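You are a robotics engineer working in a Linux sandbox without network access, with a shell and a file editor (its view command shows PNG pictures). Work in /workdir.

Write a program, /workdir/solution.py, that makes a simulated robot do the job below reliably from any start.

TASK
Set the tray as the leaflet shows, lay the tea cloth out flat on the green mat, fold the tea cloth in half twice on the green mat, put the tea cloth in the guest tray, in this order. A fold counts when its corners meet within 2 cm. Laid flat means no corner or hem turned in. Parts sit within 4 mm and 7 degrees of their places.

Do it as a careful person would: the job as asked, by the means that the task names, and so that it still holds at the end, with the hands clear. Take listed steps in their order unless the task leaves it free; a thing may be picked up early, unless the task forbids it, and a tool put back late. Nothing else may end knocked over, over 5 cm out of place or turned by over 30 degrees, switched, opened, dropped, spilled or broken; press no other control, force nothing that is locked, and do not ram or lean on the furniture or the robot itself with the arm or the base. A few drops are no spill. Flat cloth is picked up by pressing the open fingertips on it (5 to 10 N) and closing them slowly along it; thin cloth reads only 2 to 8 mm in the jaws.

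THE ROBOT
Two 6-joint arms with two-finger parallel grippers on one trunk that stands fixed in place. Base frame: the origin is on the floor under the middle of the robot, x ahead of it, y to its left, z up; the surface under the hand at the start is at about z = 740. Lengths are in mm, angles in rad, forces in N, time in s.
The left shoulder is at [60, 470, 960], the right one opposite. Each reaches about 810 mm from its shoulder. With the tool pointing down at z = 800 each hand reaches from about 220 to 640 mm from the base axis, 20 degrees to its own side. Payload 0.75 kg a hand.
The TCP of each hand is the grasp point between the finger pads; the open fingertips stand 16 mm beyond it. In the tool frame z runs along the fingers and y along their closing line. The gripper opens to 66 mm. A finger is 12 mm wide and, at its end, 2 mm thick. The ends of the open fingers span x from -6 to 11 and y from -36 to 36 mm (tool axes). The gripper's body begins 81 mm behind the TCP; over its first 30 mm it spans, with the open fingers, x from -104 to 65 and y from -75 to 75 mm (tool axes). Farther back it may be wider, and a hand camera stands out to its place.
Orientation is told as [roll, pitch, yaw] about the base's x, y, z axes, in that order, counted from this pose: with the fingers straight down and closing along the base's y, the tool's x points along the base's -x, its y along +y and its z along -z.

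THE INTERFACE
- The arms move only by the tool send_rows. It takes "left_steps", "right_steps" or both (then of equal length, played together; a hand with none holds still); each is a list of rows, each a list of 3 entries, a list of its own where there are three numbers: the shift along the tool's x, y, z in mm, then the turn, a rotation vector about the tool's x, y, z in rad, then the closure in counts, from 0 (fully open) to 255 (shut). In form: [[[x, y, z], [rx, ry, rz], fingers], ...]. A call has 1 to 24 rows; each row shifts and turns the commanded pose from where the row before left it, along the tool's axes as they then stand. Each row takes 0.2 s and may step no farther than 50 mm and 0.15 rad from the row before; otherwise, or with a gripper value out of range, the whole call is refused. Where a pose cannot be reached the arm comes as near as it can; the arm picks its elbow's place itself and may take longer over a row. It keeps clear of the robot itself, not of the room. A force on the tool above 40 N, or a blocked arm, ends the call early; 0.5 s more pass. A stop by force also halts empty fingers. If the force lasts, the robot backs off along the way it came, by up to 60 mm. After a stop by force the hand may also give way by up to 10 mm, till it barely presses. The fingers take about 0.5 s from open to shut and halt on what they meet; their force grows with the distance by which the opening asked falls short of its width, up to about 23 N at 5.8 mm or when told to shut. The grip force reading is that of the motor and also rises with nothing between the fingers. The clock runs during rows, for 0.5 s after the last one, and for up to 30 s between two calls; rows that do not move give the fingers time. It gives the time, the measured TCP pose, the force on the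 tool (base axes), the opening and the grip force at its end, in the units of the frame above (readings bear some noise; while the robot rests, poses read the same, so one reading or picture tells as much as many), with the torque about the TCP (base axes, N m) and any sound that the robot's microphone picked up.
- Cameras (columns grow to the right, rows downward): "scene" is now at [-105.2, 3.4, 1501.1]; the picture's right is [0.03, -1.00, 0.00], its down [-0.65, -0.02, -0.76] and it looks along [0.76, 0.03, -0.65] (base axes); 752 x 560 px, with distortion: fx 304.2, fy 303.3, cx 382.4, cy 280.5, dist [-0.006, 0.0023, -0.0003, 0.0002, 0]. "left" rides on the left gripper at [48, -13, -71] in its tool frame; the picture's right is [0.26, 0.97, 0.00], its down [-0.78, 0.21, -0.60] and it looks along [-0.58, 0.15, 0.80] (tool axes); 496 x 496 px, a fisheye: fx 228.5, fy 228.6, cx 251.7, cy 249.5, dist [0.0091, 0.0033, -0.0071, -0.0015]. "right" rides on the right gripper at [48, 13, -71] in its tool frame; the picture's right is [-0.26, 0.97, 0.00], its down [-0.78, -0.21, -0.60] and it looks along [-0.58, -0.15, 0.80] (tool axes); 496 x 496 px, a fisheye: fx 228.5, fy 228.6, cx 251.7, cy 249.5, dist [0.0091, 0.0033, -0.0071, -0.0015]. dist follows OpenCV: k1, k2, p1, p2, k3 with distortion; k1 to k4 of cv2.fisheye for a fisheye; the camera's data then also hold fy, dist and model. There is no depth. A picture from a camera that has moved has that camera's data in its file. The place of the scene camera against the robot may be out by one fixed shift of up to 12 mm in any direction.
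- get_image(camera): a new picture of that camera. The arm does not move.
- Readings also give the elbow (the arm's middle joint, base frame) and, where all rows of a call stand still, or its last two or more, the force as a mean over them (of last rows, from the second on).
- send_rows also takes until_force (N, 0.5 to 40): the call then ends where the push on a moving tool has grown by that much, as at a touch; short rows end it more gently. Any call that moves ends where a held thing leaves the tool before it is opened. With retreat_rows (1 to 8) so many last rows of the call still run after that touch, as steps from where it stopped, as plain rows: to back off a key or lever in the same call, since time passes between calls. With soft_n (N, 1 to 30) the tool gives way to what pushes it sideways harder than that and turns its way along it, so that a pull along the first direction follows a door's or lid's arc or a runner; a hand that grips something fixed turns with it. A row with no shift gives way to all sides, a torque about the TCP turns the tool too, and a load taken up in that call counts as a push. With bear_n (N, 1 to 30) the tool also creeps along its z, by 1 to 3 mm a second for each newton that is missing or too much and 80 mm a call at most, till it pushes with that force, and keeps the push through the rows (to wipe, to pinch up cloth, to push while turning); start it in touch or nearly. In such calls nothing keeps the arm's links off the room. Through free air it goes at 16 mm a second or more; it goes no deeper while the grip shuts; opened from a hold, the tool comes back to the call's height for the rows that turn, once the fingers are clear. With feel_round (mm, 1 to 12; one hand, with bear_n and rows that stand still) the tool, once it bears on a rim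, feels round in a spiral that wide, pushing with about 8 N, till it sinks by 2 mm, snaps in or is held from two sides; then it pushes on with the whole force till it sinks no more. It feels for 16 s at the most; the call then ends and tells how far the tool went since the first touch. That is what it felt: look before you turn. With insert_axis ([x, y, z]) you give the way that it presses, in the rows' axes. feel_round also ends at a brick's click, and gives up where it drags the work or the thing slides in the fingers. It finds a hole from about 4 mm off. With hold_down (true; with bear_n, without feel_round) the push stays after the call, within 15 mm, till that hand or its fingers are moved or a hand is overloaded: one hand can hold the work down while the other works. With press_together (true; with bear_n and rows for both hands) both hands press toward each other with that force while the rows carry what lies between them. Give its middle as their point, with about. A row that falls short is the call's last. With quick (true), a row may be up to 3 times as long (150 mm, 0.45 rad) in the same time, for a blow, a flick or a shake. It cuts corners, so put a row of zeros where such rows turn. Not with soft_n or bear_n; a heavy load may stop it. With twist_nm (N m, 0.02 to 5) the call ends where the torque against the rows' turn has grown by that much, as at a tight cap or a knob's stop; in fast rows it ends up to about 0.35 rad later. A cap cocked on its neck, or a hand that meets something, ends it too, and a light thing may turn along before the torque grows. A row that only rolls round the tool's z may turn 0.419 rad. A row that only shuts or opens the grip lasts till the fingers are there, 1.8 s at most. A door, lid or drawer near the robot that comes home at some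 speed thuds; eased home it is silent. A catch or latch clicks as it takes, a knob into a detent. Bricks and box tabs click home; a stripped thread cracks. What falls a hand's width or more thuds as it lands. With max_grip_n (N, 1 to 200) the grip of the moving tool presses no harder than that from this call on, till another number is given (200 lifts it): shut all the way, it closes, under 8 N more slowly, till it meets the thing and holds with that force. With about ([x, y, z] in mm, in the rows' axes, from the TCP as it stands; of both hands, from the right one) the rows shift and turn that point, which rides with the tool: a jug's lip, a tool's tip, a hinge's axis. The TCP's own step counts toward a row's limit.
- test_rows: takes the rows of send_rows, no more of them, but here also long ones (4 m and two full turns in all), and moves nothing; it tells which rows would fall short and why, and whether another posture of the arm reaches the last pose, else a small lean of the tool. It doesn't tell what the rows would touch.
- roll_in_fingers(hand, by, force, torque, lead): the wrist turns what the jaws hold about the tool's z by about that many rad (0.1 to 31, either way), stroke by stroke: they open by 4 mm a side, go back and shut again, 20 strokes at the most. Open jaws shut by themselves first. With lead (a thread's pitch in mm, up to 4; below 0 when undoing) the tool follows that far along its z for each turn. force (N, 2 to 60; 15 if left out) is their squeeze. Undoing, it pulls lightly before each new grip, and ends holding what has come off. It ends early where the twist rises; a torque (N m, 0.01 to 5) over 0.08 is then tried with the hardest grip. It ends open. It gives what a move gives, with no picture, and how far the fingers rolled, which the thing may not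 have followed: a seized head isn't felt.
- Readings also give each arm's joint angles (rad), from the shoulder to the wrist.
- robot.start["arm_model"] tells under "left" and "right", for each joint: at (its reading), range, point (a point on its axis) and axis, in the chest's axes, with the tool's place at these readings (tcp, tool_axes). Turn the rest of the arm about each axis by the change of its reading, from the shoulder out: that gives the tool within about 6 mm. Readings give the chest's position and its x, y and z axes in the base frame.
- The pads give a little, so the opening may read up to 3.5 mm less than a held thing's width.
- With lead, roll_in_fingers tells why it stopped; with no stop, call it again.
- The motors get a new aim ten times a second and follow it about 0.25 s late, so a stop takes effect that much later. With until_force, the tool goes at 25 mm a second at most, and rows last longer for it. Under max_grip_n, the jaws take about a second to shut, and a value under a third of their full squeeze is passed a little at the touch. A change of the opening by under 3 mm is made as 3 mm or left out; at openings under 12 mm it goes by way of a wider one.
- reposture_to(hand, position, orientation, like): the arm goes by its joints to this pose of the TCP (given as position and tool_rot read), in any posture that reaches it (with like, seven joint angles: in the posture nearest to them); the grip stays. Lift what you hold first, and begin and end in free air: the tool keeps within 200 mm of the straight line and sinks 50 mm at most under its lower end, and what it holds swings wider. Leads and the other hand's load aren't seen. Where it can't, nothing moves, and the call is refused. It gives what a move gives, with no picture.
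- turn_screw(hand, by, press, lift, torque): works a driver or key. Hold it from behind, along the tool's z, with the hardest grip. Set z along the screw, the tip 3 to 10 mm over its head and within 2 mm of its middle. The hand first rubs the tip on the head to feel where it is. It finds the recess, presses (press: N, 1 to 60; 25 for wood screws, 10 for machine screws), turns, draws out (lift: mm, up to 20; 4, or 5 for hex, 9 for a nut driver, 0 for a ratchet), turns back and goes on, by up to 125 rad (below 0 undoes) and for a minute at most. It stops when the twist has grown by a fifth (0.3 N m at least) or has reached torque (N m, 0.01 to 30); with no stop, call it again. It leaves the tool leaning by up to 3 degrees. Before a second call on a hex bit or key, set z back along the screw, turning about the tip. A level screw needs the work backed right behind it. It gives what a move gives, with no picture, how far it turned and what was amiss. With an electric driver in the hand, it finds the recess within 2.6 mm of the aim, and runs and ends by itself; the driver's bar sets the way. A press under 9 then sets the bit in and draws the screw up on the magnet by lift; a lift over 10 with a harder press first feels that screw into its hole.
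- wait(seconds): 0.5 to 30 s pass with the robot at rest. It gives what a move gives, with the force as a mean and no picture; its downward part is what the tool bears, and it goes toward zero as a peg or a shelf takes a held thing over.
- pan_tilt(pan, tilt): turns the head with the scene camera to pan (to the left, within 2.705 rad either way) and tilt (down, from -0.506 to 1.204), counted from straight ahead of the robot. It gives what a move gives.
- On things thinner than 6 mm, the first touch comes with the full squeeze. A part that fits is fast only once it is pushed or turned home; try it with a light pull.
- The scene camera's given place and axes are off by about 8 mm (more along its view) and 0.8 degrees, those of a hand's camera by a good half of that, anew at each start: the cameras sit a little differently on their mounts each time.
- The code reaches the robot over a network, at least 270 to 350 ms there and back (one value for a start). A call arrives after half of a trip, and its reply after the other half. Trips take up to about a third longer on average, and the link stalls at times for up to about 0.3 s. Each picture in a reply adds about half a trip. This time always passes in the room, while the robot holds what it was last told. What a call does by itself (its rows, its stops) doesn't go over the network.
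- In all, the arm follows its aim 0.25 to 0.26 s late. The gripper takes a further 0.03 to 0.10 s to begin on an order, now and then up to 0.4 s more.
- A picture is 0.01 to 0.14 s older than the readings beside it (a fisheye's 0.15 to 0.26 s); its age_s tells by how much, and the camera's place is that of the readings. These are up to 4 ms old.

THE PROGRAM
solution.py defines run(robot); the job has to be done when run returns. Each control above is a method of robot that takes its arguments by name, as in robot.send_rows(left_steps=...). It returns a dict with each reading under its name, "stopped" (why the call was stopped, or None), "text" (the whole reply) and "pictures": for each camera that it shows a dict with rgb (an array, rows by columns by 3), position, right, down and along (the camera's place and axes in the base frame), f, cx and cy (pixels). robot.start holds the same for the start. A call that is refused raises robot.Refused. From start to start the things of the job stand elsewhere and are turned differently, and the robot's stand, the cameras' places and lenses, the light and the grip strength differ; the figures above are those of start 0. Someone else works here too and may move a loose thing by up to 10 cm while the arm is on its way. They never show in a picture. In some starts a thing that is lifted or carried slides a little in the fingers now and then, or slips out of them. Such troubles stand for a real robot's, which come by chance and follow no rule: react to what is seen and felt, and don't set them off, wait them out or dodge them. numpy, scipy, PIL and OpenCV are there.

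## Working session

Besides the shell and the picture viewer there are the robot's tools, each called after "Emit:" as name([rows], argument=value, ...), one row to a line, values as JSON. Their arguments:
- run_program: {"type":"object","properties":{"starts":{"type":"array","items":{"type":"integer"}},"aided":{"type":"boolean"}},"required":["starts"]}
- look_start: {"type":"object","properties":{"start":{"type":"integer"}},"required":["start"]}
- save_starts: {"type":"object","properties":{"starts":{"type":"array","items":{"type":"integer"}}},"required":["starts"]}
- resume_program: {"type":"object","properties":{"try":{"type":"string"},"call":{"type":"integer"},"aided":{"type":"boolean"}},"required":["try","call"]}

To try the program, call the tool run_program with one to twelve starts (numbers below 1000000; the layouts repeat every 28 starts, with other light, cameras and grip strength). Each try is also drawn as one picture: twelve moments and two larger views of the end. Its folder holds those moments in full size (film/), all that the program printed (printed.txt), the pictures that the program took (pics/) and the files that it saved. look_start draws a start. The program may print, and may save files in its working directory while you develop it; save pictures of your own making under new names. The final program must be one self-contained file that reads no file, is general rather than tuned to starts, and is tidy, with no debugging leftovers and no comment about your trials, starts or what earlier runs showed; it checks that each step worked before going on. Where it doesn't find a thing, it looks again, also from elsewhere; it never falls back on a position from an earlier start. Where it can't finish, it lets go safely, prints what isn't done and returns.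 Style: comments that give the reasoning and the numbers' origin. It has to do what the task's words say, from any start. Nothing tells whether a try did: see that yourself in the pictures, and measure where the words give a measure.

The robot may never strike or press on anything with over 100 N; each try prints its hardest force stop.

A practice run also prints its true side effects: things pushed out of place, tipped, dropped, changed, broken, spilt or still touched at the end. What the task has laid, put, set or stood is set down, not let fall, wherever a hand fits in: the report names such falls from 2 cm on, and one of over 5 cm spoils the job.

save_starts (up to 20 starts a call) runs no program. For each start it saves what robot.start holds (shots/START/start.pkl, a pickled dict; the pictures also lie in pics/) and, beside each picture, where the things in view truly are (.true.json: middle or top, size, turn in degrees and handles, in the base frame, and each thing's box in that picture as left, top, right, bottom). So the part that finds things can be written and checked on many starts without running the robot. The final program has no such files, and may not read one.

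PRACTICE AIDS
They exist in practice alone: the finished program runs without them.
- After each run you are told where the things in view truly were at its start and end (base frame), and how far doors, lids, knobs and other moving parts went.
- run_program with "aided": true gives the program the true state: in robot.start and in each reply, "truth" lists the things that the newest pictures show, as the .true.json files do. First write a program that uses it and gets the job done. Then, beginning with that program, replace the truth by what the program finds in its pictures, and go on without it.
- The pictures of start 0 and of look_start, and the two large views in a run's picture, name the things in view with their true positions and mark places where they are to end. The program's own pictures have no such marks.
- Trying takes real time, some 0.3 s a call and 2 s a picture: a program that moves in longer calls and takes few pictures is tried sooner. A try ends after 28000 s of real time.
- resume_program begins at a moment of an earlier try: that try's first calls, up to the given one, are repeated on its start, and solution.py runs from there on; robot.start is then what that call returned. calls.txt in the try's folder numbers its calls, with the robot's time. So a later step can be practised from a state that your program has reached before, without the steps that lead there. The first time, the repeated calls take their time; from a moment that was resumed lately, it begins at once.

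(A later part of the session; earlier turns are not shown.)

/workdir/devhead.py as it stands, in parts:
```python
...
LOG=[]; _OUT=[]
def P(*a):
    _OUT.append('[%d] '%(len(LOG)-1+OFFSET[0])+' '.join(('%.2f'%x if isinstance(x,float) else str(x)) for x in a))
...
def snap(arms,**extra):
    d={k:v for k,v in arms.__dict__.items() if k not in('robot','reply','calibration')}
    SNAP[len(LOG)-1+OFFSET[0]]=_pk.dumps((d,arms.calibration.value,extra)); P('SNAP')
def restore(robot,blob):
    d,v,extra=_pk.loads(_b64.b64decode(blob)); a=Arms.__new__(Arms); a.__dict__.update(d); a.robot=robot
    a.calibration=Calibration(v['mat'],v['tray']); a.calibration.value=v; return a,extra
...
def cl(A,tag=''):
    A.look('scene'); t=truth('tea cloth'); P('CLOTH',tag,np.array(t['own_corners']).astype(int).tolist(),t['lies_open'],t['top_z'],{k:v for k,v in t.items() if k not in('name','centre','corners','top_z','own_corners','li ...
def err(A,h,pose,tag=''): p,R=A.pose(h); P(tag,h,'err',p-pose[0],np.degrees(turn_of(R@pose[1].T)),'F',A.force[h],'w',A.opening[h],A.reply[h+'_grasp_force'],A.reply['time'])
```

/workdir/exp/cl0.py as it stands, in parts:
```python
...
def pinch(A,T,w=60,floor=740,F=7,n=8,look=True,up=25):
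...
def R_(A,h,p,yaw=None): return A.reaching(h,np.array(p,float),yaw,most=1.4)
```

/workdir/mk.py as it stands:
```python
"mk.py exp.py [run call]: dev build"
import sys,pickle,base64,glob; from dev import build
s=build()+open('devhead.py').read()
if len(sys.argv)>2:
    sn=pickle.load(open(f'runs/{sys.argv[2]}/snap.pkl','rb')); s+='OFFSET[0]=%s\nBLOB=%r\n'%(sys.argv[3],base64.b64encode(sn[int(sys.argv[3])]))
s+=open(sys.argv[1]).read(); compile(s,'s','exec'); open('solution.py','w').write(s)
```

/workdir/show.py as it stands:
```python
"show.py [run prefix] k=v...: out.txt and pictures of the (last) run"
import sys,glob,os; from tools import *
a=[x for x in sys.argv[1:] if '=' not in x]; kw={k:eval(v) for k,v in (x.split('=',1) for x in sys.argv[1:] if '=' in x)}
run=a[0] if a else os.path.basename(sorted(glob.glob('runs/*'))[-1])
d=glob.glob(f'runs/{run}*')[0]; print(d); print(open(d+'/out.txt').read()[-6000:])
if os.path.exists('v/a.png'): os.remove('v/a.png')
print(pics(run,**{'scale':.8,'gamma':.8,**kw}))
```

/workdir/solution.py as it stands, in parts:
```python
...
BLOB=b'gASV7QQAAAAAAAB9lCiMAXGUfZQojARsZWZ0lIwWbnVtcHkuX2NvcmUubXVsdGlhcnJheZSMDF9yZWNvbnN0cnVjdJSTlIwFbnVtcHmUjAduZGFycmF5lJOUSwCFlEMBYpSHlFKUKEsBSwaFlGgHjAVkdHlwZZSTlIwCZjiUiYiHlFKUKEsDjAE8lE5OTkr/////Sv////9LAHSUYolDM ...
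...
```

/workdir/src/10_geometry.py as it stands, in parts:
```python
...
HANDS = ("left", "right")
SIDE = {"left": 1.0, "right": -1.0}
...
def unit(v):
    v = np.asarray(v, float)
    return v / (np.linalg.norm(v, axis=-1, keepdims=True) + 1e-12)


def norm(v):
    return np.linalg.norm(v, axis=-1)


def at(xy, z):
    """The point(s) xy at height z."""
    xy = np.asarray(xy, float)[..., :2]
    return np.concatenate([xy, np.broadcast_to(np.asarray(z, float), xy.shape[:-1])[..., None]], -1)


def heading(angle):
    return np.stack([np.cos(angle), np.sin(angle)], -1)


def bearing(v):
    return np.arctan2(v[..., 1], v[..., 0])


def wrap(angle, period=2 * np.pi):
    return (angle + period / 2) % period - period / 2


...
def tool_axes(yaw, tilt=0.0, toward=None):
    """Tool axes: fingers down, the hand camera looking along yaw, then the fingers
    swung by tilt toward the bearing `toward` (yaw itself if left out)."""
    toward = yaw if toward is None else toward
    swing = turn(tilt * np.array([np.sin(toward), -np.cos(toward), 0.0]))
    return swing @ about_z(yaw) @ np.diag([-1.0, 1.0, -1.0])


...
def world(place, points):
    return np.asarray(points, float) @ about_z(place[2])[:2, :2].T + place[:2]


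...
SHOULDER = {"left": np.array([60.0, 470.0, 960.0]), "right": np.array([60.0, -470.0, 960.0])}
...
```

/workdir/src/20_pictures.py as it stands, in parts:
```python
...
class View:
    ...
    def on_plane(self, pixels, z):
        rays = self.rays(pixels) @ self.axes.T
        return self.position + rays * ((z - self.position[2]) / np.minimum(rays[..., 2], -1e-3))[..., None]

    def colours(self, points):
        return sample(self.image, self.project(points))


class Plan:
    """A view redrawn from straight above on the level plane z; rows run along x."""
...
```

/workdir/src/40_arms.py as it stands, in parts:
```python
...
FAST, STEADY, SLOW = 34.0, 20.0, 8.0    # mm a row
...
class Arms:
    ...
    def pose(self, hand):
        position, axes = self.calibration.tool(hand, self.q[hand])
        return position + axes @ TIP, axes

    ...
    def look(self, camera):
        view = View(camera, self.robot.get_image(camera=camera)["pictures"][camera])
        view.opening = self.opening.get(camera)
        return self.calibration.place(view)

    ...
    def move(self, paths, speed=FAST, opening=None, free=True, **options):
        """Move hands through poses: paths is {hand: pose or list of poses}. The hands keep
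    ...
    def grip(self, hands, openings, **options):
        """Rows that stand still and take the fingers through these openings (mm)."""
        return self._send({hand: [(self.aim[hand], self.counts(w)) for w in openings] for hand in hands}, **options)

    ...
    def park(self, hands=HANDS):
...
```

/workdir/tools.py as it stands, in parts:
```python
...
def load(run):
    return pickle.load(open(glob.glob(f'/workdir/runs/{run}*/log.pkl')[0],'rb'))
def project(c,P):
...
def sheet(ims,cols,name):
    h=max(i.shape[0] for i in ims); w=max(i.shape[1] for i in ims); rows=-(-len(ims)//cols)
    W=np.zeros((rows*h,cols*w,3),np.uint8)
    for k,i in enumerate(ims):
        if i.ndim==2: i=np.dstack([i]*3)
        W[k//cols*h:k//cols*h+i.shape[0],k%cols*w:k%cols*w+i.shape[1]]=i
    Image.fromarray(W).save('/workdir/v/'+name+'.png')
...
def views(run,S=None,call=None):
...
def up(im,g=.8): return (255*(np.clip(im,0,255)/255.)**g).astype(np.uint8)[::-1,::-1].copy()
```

View /workdir/v/a.png

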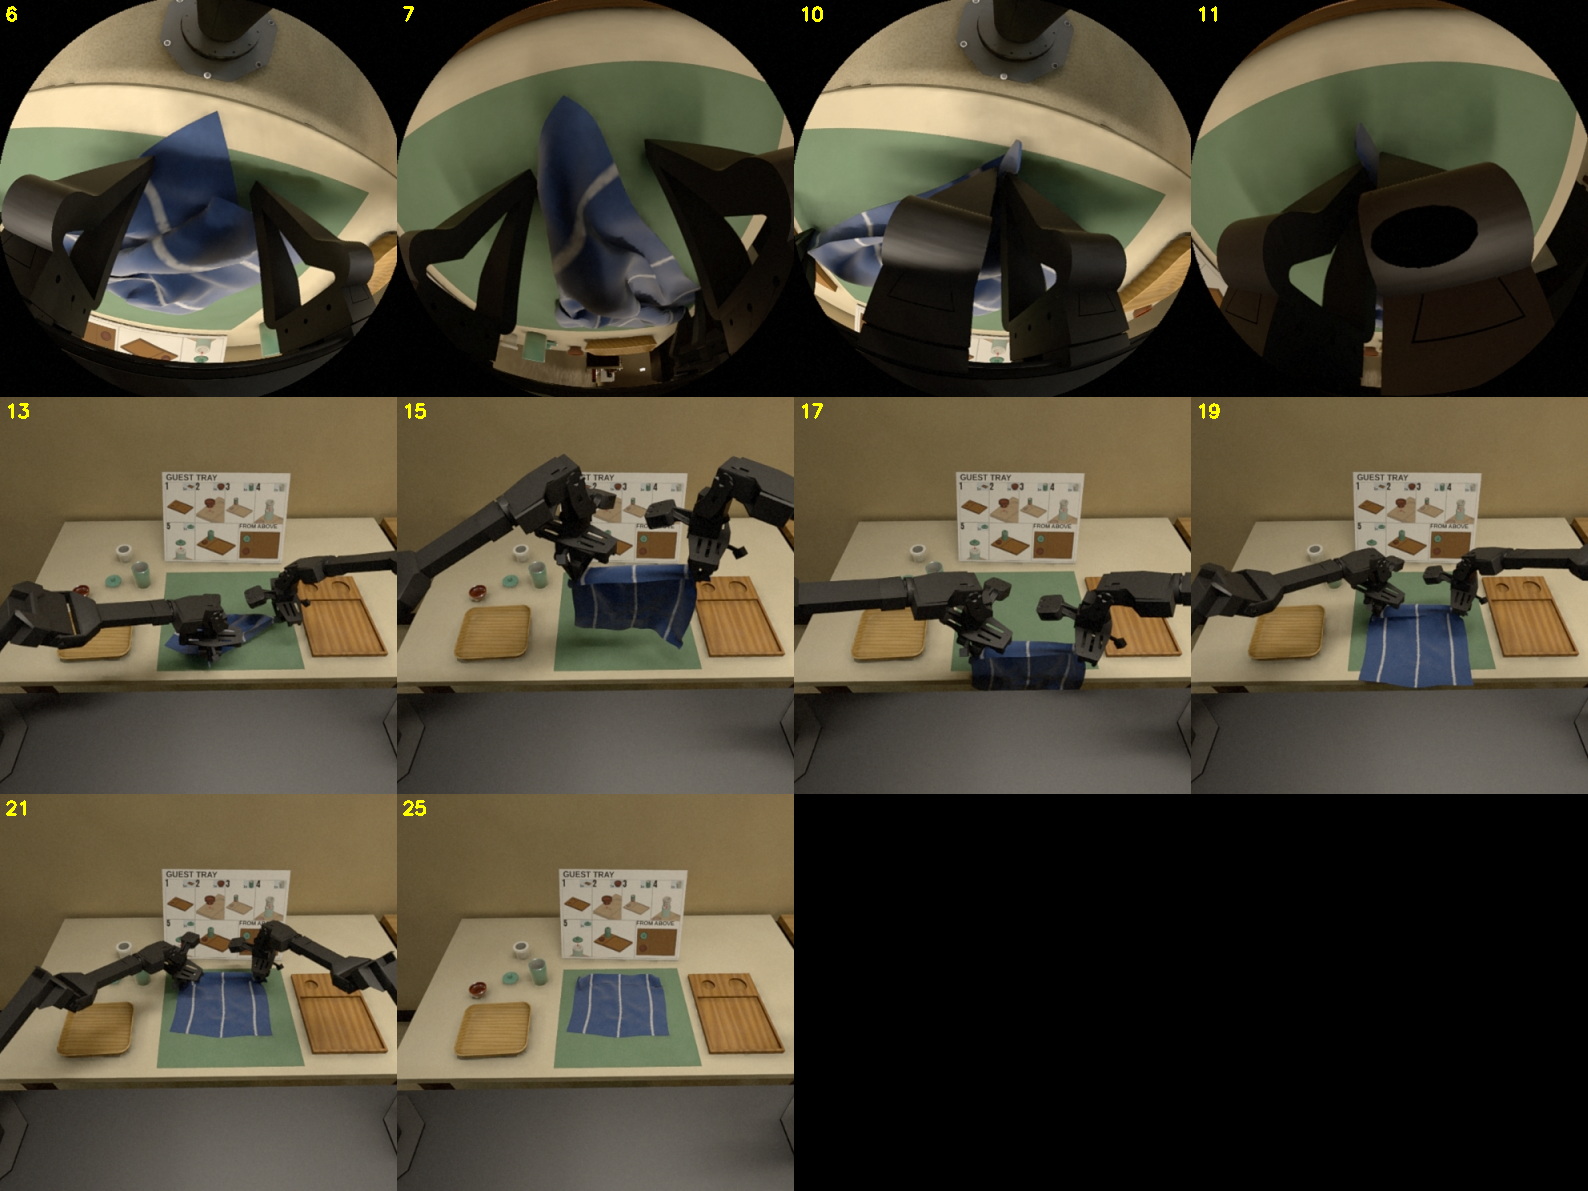

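```bash
cd /workdir && cat exp/cl0.py > exp/e10.py; cat >> exp/e10.py <<'E'
@harness
def run(robot):
    A,_=restore(robot,BLOB); m=A.calibration.value['mat']
    A.move({'right':R_(A,'right',[500,-130,900],.6)},opening=66); A.look('right'); A.move({'right':R_(A,'right',[500,-100,980],.6)}); A.look('right')
    A.park(['right'])
    C=cl(A)[:,:2]; a,b=C[3],C[2]
    for w,ins in ((30,18),(40,24),(50,30)):
      da=unit([1,-1]); db=unit([1,1])
      ok=pinch(A,{'left':(a+da*ins,bearing(da)),'right':(b+db*ins,bearing(db))},w=w,up=30); cl(A)
      if all(ok.values()): break
    snap(A)
E
python3 mk.py exp/e10.py 015_start14 123
```

```text
(no output)
```

Emit:
resume_program(try="015_start14", call=123, aided=true)

```text
start 14: the program ran to its end; ended at 253 s after 17 calls; force stops 0; side effects: gt cloth is still touched; picture: runs/016_start14/film.png
truly, at the start (base frame, mm): drip bowl middle [545.0, 394.0, 755.0], turned 175.0 degrees; tea mug middle [604.0, 204.0, 777.0], turned -75.0 degrees; tea infuser middle [726.0, 281.0, 764.0], turned 142.0 degrees; mug lid middle [609.0, 306.0, 754.0], turned -152.0 degrees; tea cloth middle [392.0, 307.0, 760.0], its own corners [[312.0, 383.0, 750.0], [327.0, 214.0, 749.0], [462.0, 222.0, 745.0], [467.0, 399.0, 745.0]], 32% lying open; green mat top [465.0, -70.0, 740.0], turned -90.0 degrees; tray top [413.0, -400.0, 746.0], turned -90.0 degrees; bamboo basket middle [394.0, 307.0, 755.0], turned -87.0 degrees
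truly, at the end (base frame, mm): drip bowl middle [545.0, 394.0, 755.0], turned 175.0 degrees; tea mug middle [604.0, 204.0, 777.0], turned -75.0 degrees; tea infuser middle [726.0, 281.0, 764.0], turned 142.0 degrees; mug lid middle [609.0, 306.0, 754.0], turned -152.0 degrees; tea cloth middle [506.0, -54.0, 750.0], its own corners [[540.0, 83.0, 750.0], [548.0, -193.0, 759.0], [372.0, -192.0, 780.0], [397.0, 95.0, 754.0]], 74% lying open; green mat top [465.0, -70.0, 740.0], turned -90.0 degrees; tray top [413.0, -400.0, 746.0], turned -90.0 degrees; bamboo basket middle [393.0, 307.0, 755.0], turned -87.0 degrees; guest tray middle [460.0, -400.0, 748.0], turned 180.0 degrees; guest tray leaflet middle [794.0, -75.0, 873.0], turned -93.0 degrees
```

```bash
cd /workdir && python3 show.py scale=1.0 cols=4 first=2 cams="('left','right')"
```

```text
runs/016_start14
[129] CLOTH  [[549, 72, 754], [556, -197, 760], [372, -198, 745], [392, 103, 741]] 0.81 769.00 {}
[131]  press left [0.8 1.7 1.3] [-1.6  1.6  3.6]
[131]  press right [2.2 3.2 1.5] [-1.4 -1.6  4.6]
[132]  press left [1.1 1.5 1.1] [-3.3  2.4  7.3]
[132]  press right [2.4 3.2 1.3] [-2.6 -2.3  8. ]
[136]  shut left err [-0.  -2.9  0.9] [-0.2 -0.6 -0.3] F [-1.6 -0.4  7. ] w 1.60 26.30 248.80
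[136]  shut right err [4.1 5.6 1.7] [ 0.6 -0.5 -0.2] F [-0.4  0.7  5.6] w 2.20 26.40 248.80
[139]  up left err [-2.6 -3.7 -0.5] [ 0.2 -0.3 -0.8] F [ 0.4 -1.9 -1.3] w 1.40 26.10 252.10
[139]  up right err [0.1 2.7 0. ] [ 0.1 -0.1  0.1] F [ 3.   3.7 -1.7] w 2.20 26.00 252.10
[140] CLOTH  [[540, 83, 750], [548, -193, 759], [372, -192, 780], [397, 95, 753]] 0.74 780.00 {}
[140] SNAP
[140] real 79.10

[2, 4, 10, 11, 14, 15]
```

View /workdir/v/a.png

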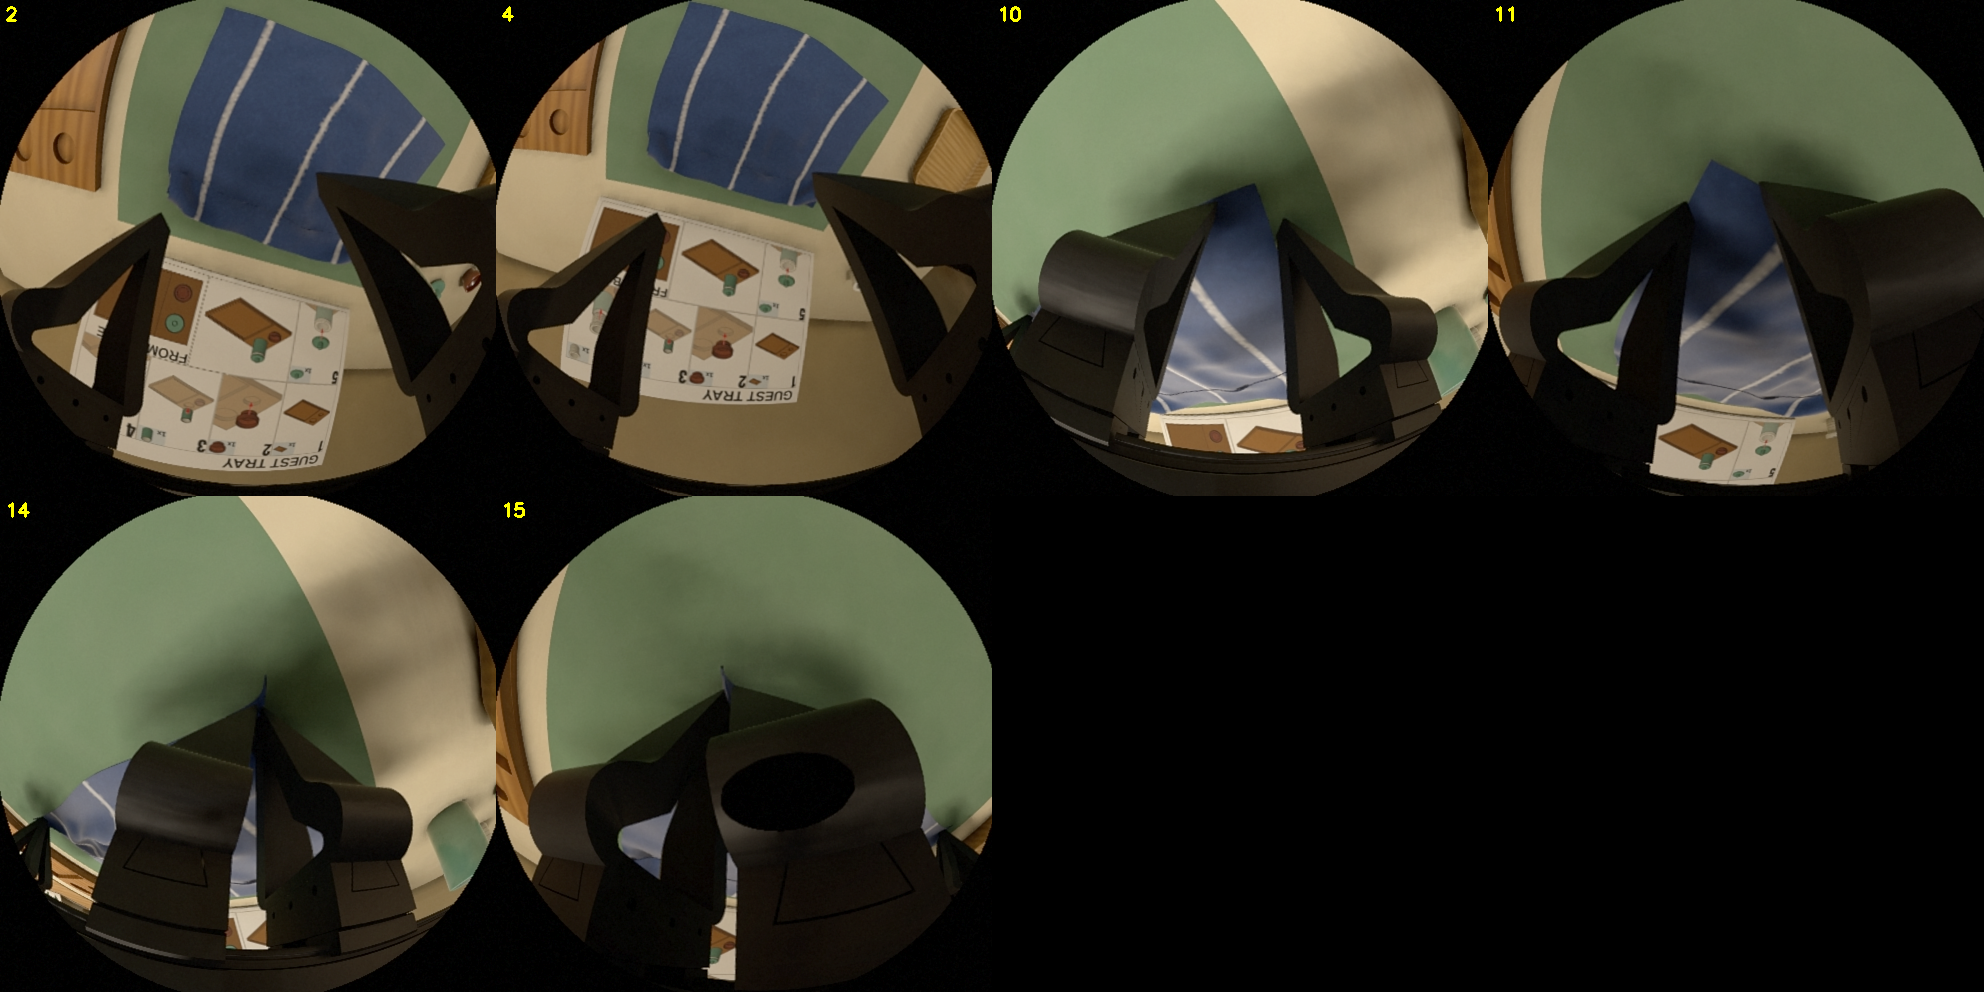

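```bash
cd /workdir && cat >> exp/cl0.py <<'E'
def carrier(A,yc,span):
    pl,pr=A.pose('left'),A.pose('right'); rot=wrap(np.pi/2-bearing(pl[0]-pr[0]))
    yaw={h:bearing(A.pose(h)[1][:,1])-np.pi/2+rot for h in HANDS}
    def two(x,z,s=span): return {h:R_(A,h,[x,yc+SIDE[h]*s/2,z],yaw[h]) for h in HANDS}
    def path(*ps): ps=[two(*p) for p in ps]; return {h:[p[h] for p in ps] for h in HANDS}
    return path
def release(A,hands=HANDS,w=30):
    A.grip(hands,[w]); A.move({h:(A.pose(h)[0]-A.pose(h)[1][:,2]*60,A.pose(h)[1]) for h in hands},12); A.park(hands)
E
cat exp/cl0.py > exp/e11.py; cat >> exp/e11.py <<'E'
@harness
def run(robot):
    A,_=restore(robot,BLOB); m=A.calibration.value['mat']
    span=norm(A.pose('left')[0]-A.pose('right')[0]); P(span)
    path=carrier(A,m[1],span)
    A.move(path((440,900),(590,1060)),STEADY); cl(A)
    A.move(path((610,1040),(540,990),(335,775),(305,748)),14); cl(A); P(A.force,A.opening)
    release(A); C=cl(A)[:,:2]; snap(A)
    a,b=C[3],C[2]; w,ins=30,18
    da=unit([1,-1]); db=unit([1,1])
    ok=pinch(A,{'left':(a+da*ins,bearing(da)),'right':(b+db*ins,bearing(db))},w=w,up=20,look=False); snap(A)
    pl,pr=A.pose('left')[0],A.pose('right')[0]
    path=carrier(A,(pl[1]+pr[1])/2,norm(pl-pr)); x0=(pl[0]+pr[0])/2; x1=(C[0,0]+C[1,0])/2-8
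    A.move(path(*[(x0+(x1-x0)*s,z) for s,z in ((.12,800),(.35,850),(.5,860),(.65,850),(.88,795),(1,758))]),14); cl(A); [A.look(h) for h in HANDS]; snap(A)
    release(A); cl(A); snap(A)
E
python3 mk.py exp/e11.py 016_start14 140
```

```text
(no output)
```

Emit:
resume_program(try="016_start14", call=140, aided=true)

```text
start 14: the program ran to its end; ended at 316 s after 26 calls; force stops 0; side effects: none; picture: runs/017_start14/film.png
truly, at the start (base frame, mm): drip bowl middle [545.0, 394.0, 755.0], turned 175.0 degrees; tea mug middle [604.0, 204.0, 777.0], turned -75.0 degrees; tea infuser middle [726.0, 281.0, 764.0], turned 142.0 degrees; mug lid middle [609.0, 306.0, 754.0], turned -152.0 degrees; tea cloth middle [392.0, 307.0, 760.0], its own corners [[312.0, 383.0, 750.0], [327.0, 214.0, 749.0], [462.0, 222.0, 745.0], [467.0, 399.0, 745.0]], 32% lying open; green mat top [465.0, -70.0, 740.0], turned -90.0 degrees; tray top [413.0, -400.0, 746.0], turned -90.0 degrees; bamboo basket middle [394.0, 307.0, 755.0], turned -87.0 degrees
truly, at the end (base frame, mm): drip bowl middle [545.0, 394.0, 755.0], turned 175.0 degrees; tea mug middle [604.0, 204.0, 777.0], turned -75.0 degrees; tea infuser middle [726.0, 281.0, 764.0], turned 142.0 degrees; mug lid middle [609.0, 306.0, 754.0], turned -152.0 degrees; tea cloth middle [485.0, -77.0, 747.0], its own corners [[547.0, 102.0, 742.0], [579.0, -195.0, 741.0], [581.0, -215.0, 762.0], [339.0, -67.0, 741.0]], 55% lying open; green mat top [465.0, -70.0, 740.0], turned -90.0 degrees; tray top [413.0, -400.0, 746.0], turned -90.0 degrees; guest tray middle [460.0, -400.0, 748.0], turned 180.0 degrees; bamboo basket middle [393.0, 307.0, 755.0], turned -87.0 degrees
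```

```bash
cd /workdir && python3 show.py scale=1.0 cols=4 first=2
```

```text
runs/017_start14
[140] 269.72
[142] CLOTH  [[625, 94, 819], [635, -197, 806], [577, -215, 1062], [606, 72, 1043]] 0.14 1073.00 {}
[145] CLOTH  [[555, 100, 746], [583, -193, 741], [297, -214, 755], [326, 61, 741]] 0.89 761.00 {}
[145] {'left': array([ 0.3, -2.8,  1.2]), 'right': array([1.4, 0.8, 0.8])} {'left': 1.6, 'right': 2.2}
[149] CLOTH  [[556, 101, 746], [582, -193, 741], [292, -211, 751], [317, 62, 741]] 0.93 760.00 {}
[149] SNAP
[151]  press left [2.1 0.6 1.4] [-2.7  2.7  3.3]
[151]  press right [0.6 1.3 1.7] [-2.2 -3.  10.7]
[152]  press left [ 2.5 -0.1  1.2] [-2.1  2.9  5.1]
[152]  press right [0.7 1.4 1.7] [-1.3 -3.  10.1]
[153]  press left [ 2.6 -0.3  1.2] [-2.4  3.2  4.7]
[153]  press right [0.7 1.4 1.7] [-1.5 -2.4  9.2]
[156]  shut left err [ 5.4 -1.6  1.2] [-0.6 -0.8 -0.2] F [-1.4  2.4  6.4] w 0.00 20.40 294.70
[156]  shut right err [0.9 1.5 1.9] [ 0.5  0.2 -0.4] F [0.2 0.2 4.6] w 2.20 26.20 294.70
[157]  up left err [ 2.   4.2 -1.4] [ 0.8 -0.1  0.1] F [ 1.9 -2.6 -2.6] w 0.00 20.30 296.60
[157]  up right err [ 0.9  1.2 -0.2] [ 0.4  0.1 -0.5] F [ 1.2  1.6 -2.2] w 2.00 25.80 296.60
[157] SNAP
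[160] CLOTH  [[547, 102, 742], [580, -195, 741], [551, -209, 773], [339, -67, 741]] 0.54 773.00 {}
[162] SNAP
[166] CLOTH  [[547, 102, 742], [579, -195, 741], [581, -215, 762], [339, -67, 741]] 0.55 770.00 {}
[166] SNAP
[166] real 186.93

[2, 5, 9, 20, 21, 22, 26]
```

View /workdir/v/a.png

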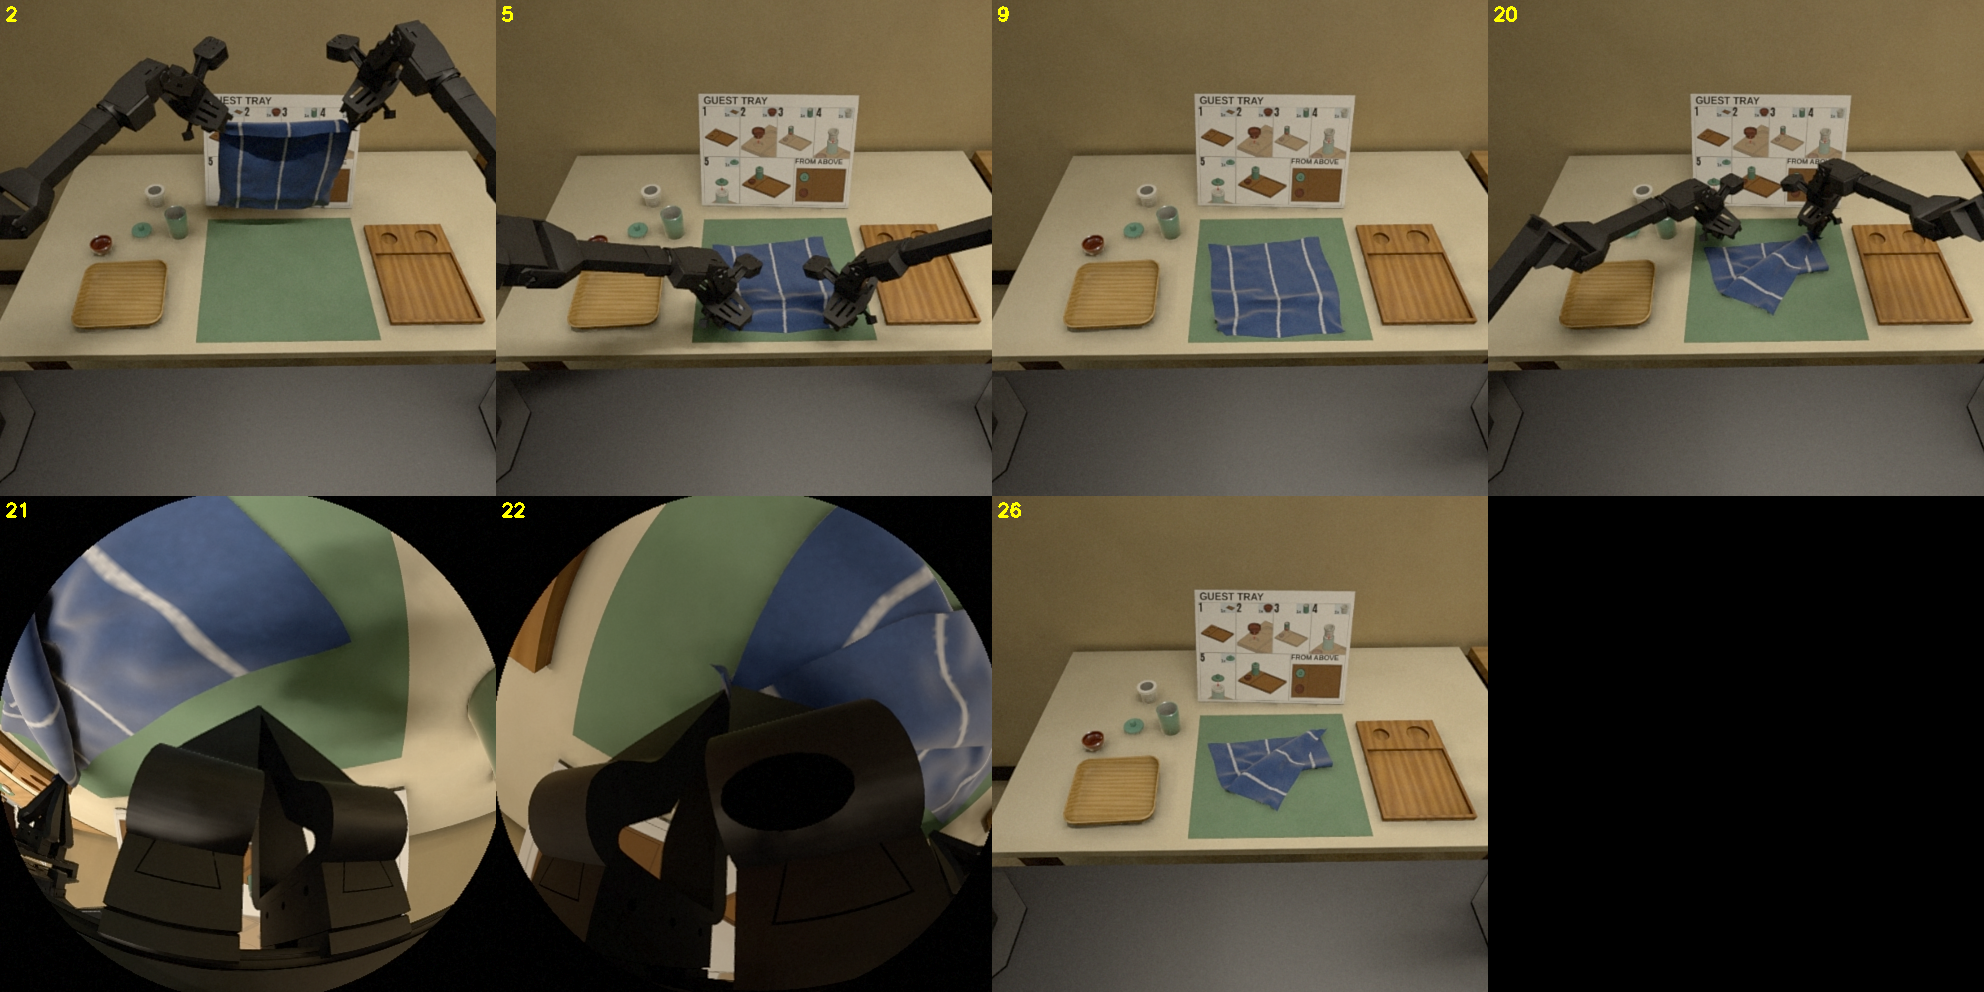

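```bash
cd /workdir && cat >> exp/cl0.py <<'E'
def closeup(A,h,xy,z=830,yaw=None,w=None):
    out=bearing(np.array(xy)-SHOULDER[h][:2]) if yaw is None else yaw
    A.move({h:R_(A,h,at(np.array(xy)+heading(out)*45,z),out)},opening=w); v=A.look(h); LOG[-1][1]['centre']=np.array(xy); return v
def slide(A,h,a,b,F=3,floor=741,yaw=None,w=0):
    a,b=np.array(a,float),np.array(b,float)
    R=R_(A,h,at(max((a,b),key=lambda p:norm(p-SHOULDER[h][:2])),780),yaw)[1]
    A.move({h:[(at(a,800),R),(at(a,765),R)]},opening=w)
    z=floor-F/2+1
    A.move({h:(at(a,z),R)},SLOW,free=False); P(' touch',A.pose(h)[0]-at(a,740),A.force[h])
    A.move({h:(at(b,z),R)},6,free=False); P(' slid',A.pose(h)[0]-at(b,740),A.force[h])
    A.move({h:(at(b,790),R)},12)
E
cat >> tools.py <<'E'
def plans(run,size=160,scale=.4,cols=4,z=742,first=0,marks=True,cams=('left','right')):
    V,c,S=views(run); L=load(run); ims=[]; C=None
    for i,v in V.items():
        t=v.truth
        if 'green mat' in t: m=t['green mat']['top'][:2]
        if i<first or 'centre' not in L[i][1]: continue
        sz=L[i][1].get('size',size); sc=scale*sz/size
        p=S.Plan(v,L[i][1]['centre'],sz,z,sc); im=up(p.image,.7); n=im.shape[0]-1
        if marks and 'tea cloth' in t:
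            C=np.array(t['tea cloth']['own_corners']); C[:,:2]=S.world(c.value['mat'],C[:,:2]-m)
            for k,q in enumerate(C):
                w=v.on_plane(v.project(q),z); r,cc=(w[:2]-p.origin)/sc; cv2.circle(im,(int(n-cc),int(n-r)),4,[(255,0,0),(255,255,0),(0,255,255),(255,0,255)][k],1)
        cv2.putText(im,str(i),(5,20),0,.6,(255,255,0),2); ims.append(im)
    sheet(ims,cols,'a')
E
sed -i "s/^print(pics(run.*/print(plans(run,**kw) if kw.pop('plan',0) else pics(run,**{'scale':.8,'gamma':.8,**kw}))/" show.py
cat exp/cl0.py > exp/e12.py; cat >> exp/e12.py <<'E'
@harness
def run(robot):
    A,_=restore(robot,BLOB); m=A.calibration.value['mat']
    C=cl(A)[:,:2]
    closeup(A,'right',C[2]+[20,20],w=66); closeup(A,'left',C[3]+[20,-10],w=66)
    slide(A,'left',C[3]+[35,-10],C[3]+[-15,15]); closeup(A,'left',C[3]+[20,-10],w=66); cl(A)
    slide(A,'right',C[2]+[30,30],C[2]+[15,20]); closeup(A,'right',C[2]+[20,20],w=66); A.park(); cl(A)
    snap(A)
E
python3 mk.py exp/e12.py 017_start14 149
```

```text
(no output)
```

Emit:
resume_program(try="017_start14", call=149, aided=true)

```text
start 14: the program ran to its end; ended at 319 s after 20 calls; force stops 0; side effects: none; picture: runs/018_start14/film.png
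truly, at the start (base frame, mm): drip bowl middle [545.0, 394.0, 755.0], turned 175.0 degrees; tea mug middle [604.0, 204.0, 777.0], turned -75.0 degrees; tea infuser middle [726.0, 281.0, 764.0], turned 142.0 degrees; mug lid middle [609.0, 306.0, 754.0], turned -152.0 degrees; tea cloth middle [392.0, 307.0, 760.0], its own corners [[312.0, 383.0, 750.0], [327.0, 214.0, 749.0], [462.0, 222.0, 745.0], [467.0, 399.0, 745.0]], 32% lying open; green mat top [465.0, -70.0, 740.0], turned -90.0 degrees; tray top [413.0, -400.0, 746.0], turned -90.0 degrees; bamboo basket middle [394.0, 307.0, 755.0], turned -87.0 degrees
truly, at the end (base frame, mm): drip bowl middle [545.0, 394.0, 755.0], turned 175.0 degrees; tea mug middle [604.0, 204.0, 777.0], turned -75.0 degrees; tea infuser middle [726.0, 281.0, 764.0], turned 142.0 degrees; mug lid middle [609.0, 306.0, 754.0], turned -152.0 degrees; tea cloth middle [389.0, -36.0, 742.0], its own corners [[516.0, 136.0, 745.0], [559.0, -158.0, 741.0], [265.0, -200.0, 749.0], [268.0, 76.0, 741.0]], 98% lying open; green mat top [465.0, -70.0, 740.0], turned -90.0 degrees; tray top [413.0, -400.0, 746.0], turned -90.0 degrees; guest tray middle [460.0, -400.0, 748.0], turned 180.0 degrees; bamboo basket middle [393.0, 307.0, 755.0], turned -87.0 degrees
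```

```bash
cd /workdir && python3 show.py plan=1
```

```text
runs/018_start14
[150] CLOTH  [[556, 101, 746], [582, -193, 741], [292, -211, 751], [317, 62, 741]] 0.93 760.00 {}
[156]  touch [1.8 1.4 1.3] [-0.9 -0.4  2.2]
[157]  slid [4.  1.  1.2] [ 2.2 -3.1  0.2]
[161] CLOTH  [[517, 143, 746], [566, -149, 741], [280, -197, 750], [270, 76, 741]] 0.96 760.00 {}
[163]  touch [-1.2  2.2  2.1] [0.  0.5 3.8]
[164]  slid [-0.1  2.9  2.4] [ 2.4  1.8 -0.9]
[169] CLOTH  [[516, 136, 745], [559, -158, 741], [265, -200, 749], [268, 76, 741]] 0.98 759.00 {}
[169] SNAP
[169] real 83.74

None
```

View /workdir/v/a.png

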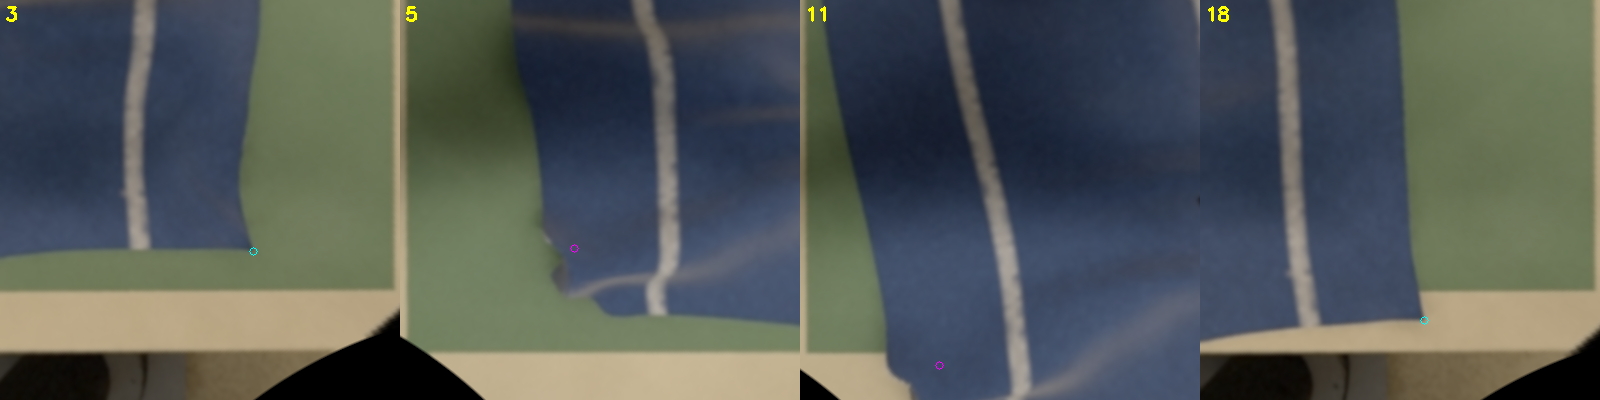

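```bash
cd /workdir && cat >> tools.py <<'E'
def sides(run,cols=6,first=0,span=130,n=300):
    V,c,S=views(run); L=load(run); ims=[]
    for i,v in V.items():
        if i<first or 'point' not in L[i][1]: continue
        Pp=np.array(L[i][1]['point'],float); d=S.unit(Pp-v.position); ex=S.unit(np.cross(d,[0,0,1.])); ey=np.cross(d,ex)
        g=(np.mgrid[:n,:n]-n/2)*span/n
        im=up(v.colours(Pp+g[1][...,None]*ex+g[0][...,None]*ey),.6)[::-1,::-1].copy()
        cv2.putText(im,str(i)+' '+L[i][1].get('tag',''),(5,20),0,.5,(255,255,0),1); ims.append(im)
    sheet(ims,cols,'a')
E
sed -i "s/^print(plans(run/print(sides(run,**kw) if kw.pop('side',0) else plans(run/" show.py
cat >> exp/cl0.py <<'E'
def side(A,h,p,tag=''): A.look(h); LOG[-1][1].update(point=np.array(p),tag=tag)
E
cat exp/cl0.py > exp/e13.py; cat >> exp/e13.py <<'E'
@harness
def run(robot):
    A,_=restore(robot,BLOB); m=A.calibration.value['mat']; h='right'
    C=cl(A)[:,:2]
    # shift the cloth so that its near right corner is well on the mat
    slide(A,h,C[2]+[150,60],C[2]+[215,70],F=5); A.park([h]); C=cl(A)[:,:2]
    slide(A,h,C[2]+[8,6],C[2]+[8.5,6],F=7); A.move({h:R_(A,h,[330,-330,850],0)}); C=cl(A)[:,:2]
    A.move({'left':(at(C[2]+[-25,165],770),tool_axes(-1.5,.45))},opening=66)
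    for w,ins,rot in ((26,20,0),(30,18,0),(40,28,0),(36,12,np.pi/2),(36,18,-np.pi/4)):
        c=cl(A,str((w,ins,rot)))[2,:2]; d=unit(unit(C[1]-C[2])+unit(C[0]-C[1])); g=c+d*ins
        if rot==-np.pi/4: g=c+unit(C[1]-C[2])*10+unit(C[0]-C[1])*12
        ok=pinch(A,{h:(g,bearing(d)+rot)},w=w,look=False,up=5); side(A,'left',at(g,760),'shut %d %d %.1f'%(w,ins,rot)); cl(A)
        p,R=A.pose(h); A.move({h:(at(p,800)+[25,0,0],R)},12); side(A,'left',at(g,780),'up'); cl(A)
        A.move({h:(at(p,748),R)},12); A.grip([h],[30]); A.move({h:(at(p,850),R)},12); side(A,'left',at(g,760),'free')
    cl(A); A.park(); snap(A)
E
python3 mk.py exp/e13.py 018_start14 169
```

```text
(no output)
```

Emit:
resume_program(try="018_start14", call=169, aided=true)

```text
start 14: the program ran to its end; ended at 497 s after 99 calls; force stops 0; side effects: none; picture: runs/019_start14/film.png
truly, at the start (base frame, mm): drip bowl middle [545.0, 394.0, 755.0], turned 175.0 degrees; tea mug middle [604.0, 204.0, 777.0], turned -75.0 degrees; tea infuser middle [726.0, 281.0, 764.0], turned 142.0 degrees; mug lid middle [609.0, 306.0, 754.0], turned -152.0 degrees; tea cloth middle [392.0, 307.0, 760.0], its own corners [[312.0, 383.0, 750.0], [327.0, 214.0, 749.0], [462.0, 222.0, 745.0], [467.0, 399.0, 745.0]], 32% lying open; green mat top [465.0, -70.0, 740.0], turned -90.0 degrees; tray top [413.0, -400.0, 746.0], turned -90.0 degrees; bamboo basket middle [394.0, 307.0, 755.0], turned -87.0 degrees
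truly, at the end (base frame, mm): drip bowl middle [545.0, 394.0, 755.0], turned 175.0 degrees; tea mug middle [604.0, 204.0, 777.0], turned -75.0 degrees; tea infuser middle [726.0, 281.0, 764.0], turned 142.0 degrees; mug lid middle [609.0, 306.0, 754.0], turned -152.0 degrees; tea cloth middle [377.0, -65.0, 742.0], its own corners [[493.0, 120.0, 743.0], [534.0, -177.0, 741.0], [267.0, -231.0, 741.0], [248.0, 19.0, 709.0]], 87% lying open; green mat top [465.0, -70.0, 740.0], turned -90.0 degrees; tray top [413.0, -400.0, 746.0], turned -90.0 degrees; guest tray middle [460.0, -400.0, 748.0], turned 180.0 degrees; bamboo basket middle [393.0, 307.0, 755.0], turned -87.0 degrees
```

```bash
cd /workdir && python3 show.py side=1 | grep -v "press\| up "
```

```text
runs/019_start14
[170] CLOTH  [[516, 136, 745], [559, -158, 741], [265, -200, 749], [268, 76, 741]] 0.98 759.00 {}
[172]  touch [5.  2.9 3.3] [-0.9 -2.1  0.9]
[173]  slid [4.9 0.9 4.1] [-3.4 -2.9  0.1]
[176] CLOTH  [[516, 136, 745], [559, -158, 741], [265, -200, 749], [268, 76, 741]] 0.98 759.00 {}
[178]  touch [2.9 3.4 1.9] [-1.9 -3.8  8.8]
[179]  slid [2.6 3.6 1.9] [0.1 1.4 8.1]
[182] CLOTH  [[516, 136, 745], [559, -158, 741], [266, -199, 747], [268, 76, 741]] 0.98 759.00 {}
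[184] CLOTH (26, 20, 0) [[516, 136, 745], [559, -158, 741], [266, -199, 747], [268, 76, 741]] 0.98 759.00 {}
[190]  shut right err [2.9 3.9 1.9] [ 0.4 -0.3 -0.6] F [-1.  -1.3  4.8] w 2.20 25.60 371.40
[193] CLOTH  [[516, 136, 744], [555, -161, 741], [263, -198, 756], [262, 74, 741]] 0.96 759.00 {}
[196] CLOTH  [[513, 135, 744], [555, -162, 741], [288, -196, 811], [242, 64, 719]] 0.91 811.00 {}
[201] CLOTH (30, 18, 0) [[513, 135, 744], [555, -162, 741], [268, -203, 755], [244, 70, 719]] 0.95 758.00 {}
[205]  shut right err [3.9 5.2 1.9] [ 1.  -0.5 -0.7] F [-1.1 -1.2  5.9] w 2.20 25.50 393.90
[208] CLOTH  [[513, 134, 743], [549, -165, 741], [266, -203, 765], [244, 70, 718]] 0.93 765.00 {}
[211] CLOTH  [[509, 133, 743], [547, -165, 741], [293, -202, 818], [242, 47, 719]] 0.87 818.00 {}
[216] CLOTH (40, 28, 0) [[509, 133, 743], [547, -165, 741], [261, -199, 767], [242, 48, 719]] 0.89 768.00 {}
[222]  shut right err [ 0.5 -2.9  1.9] [-0.3  0.3 -0.3] F [ 0.6 -1.1  4.6] w 2.30 26.00 418.10
[225] CLOTH  [[510, 130, 743], [538, -170, 741], [267, -202, 763], [243, 52, 719]] 0.87 765.00 {}
[228] CLOTH  [[509, 130, 743], [538, -170, 741], [291, -201, 817], [242, 44, 719]] 0.85 818.00 {}
[233] CLOTH (36, 12, 1.5707963267948966) [[509, 130, 743], [538, -170, 741], [277, -212, 741], [243, 47, 719]] 0.88 762.00 {}
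[239]  shut right err [ 0.4 -0.2  3.2] [-0.  -0.3 -0.3] F [1.  1.8 4.2] w 1.90 25.80 445.60
[242] CLOTH  [[507, 120, 743], [532, -177, 741], [270, -189, 753], [247, 53, 716]] 0.89 760.00 {}
[245] CLOTH  [[503, 121, 743], [532, -177, 741], [295, -189, 805], [243, 41, 713]] 0.87 809.00 {}
[250] CLOTH (36, 18, -0.7853981633974483) [[503, 121, 743], [533, -177, 741], [263, -213, 752], [245, 44, 714]] 0.88 760.00 {}
[255]  shut right err [1.2 2.8 2.1] [ 0.2 -0.3  0.2] F [-1.3 -0.7  6.8] w 5.20 5.20 474.90
[258] CLOTH  [[499, 120, 743], [533, -177, 741], [255, -203, 758], [243, 38, 712]] 0.88 767.00 {}
[261] CLOTH  [[493, 121, 743], [533, -177, 741], [281, -202, 813], [242, 15, 711]] 0.84 822.00 {}
[266] CLOTH  [[493, 120, 743], [534, -177, 741], [267, -231, 741], [248, 19, 709]] 0.87 760.00 {}
[268] SNAP
[268] real 429.97

None
```

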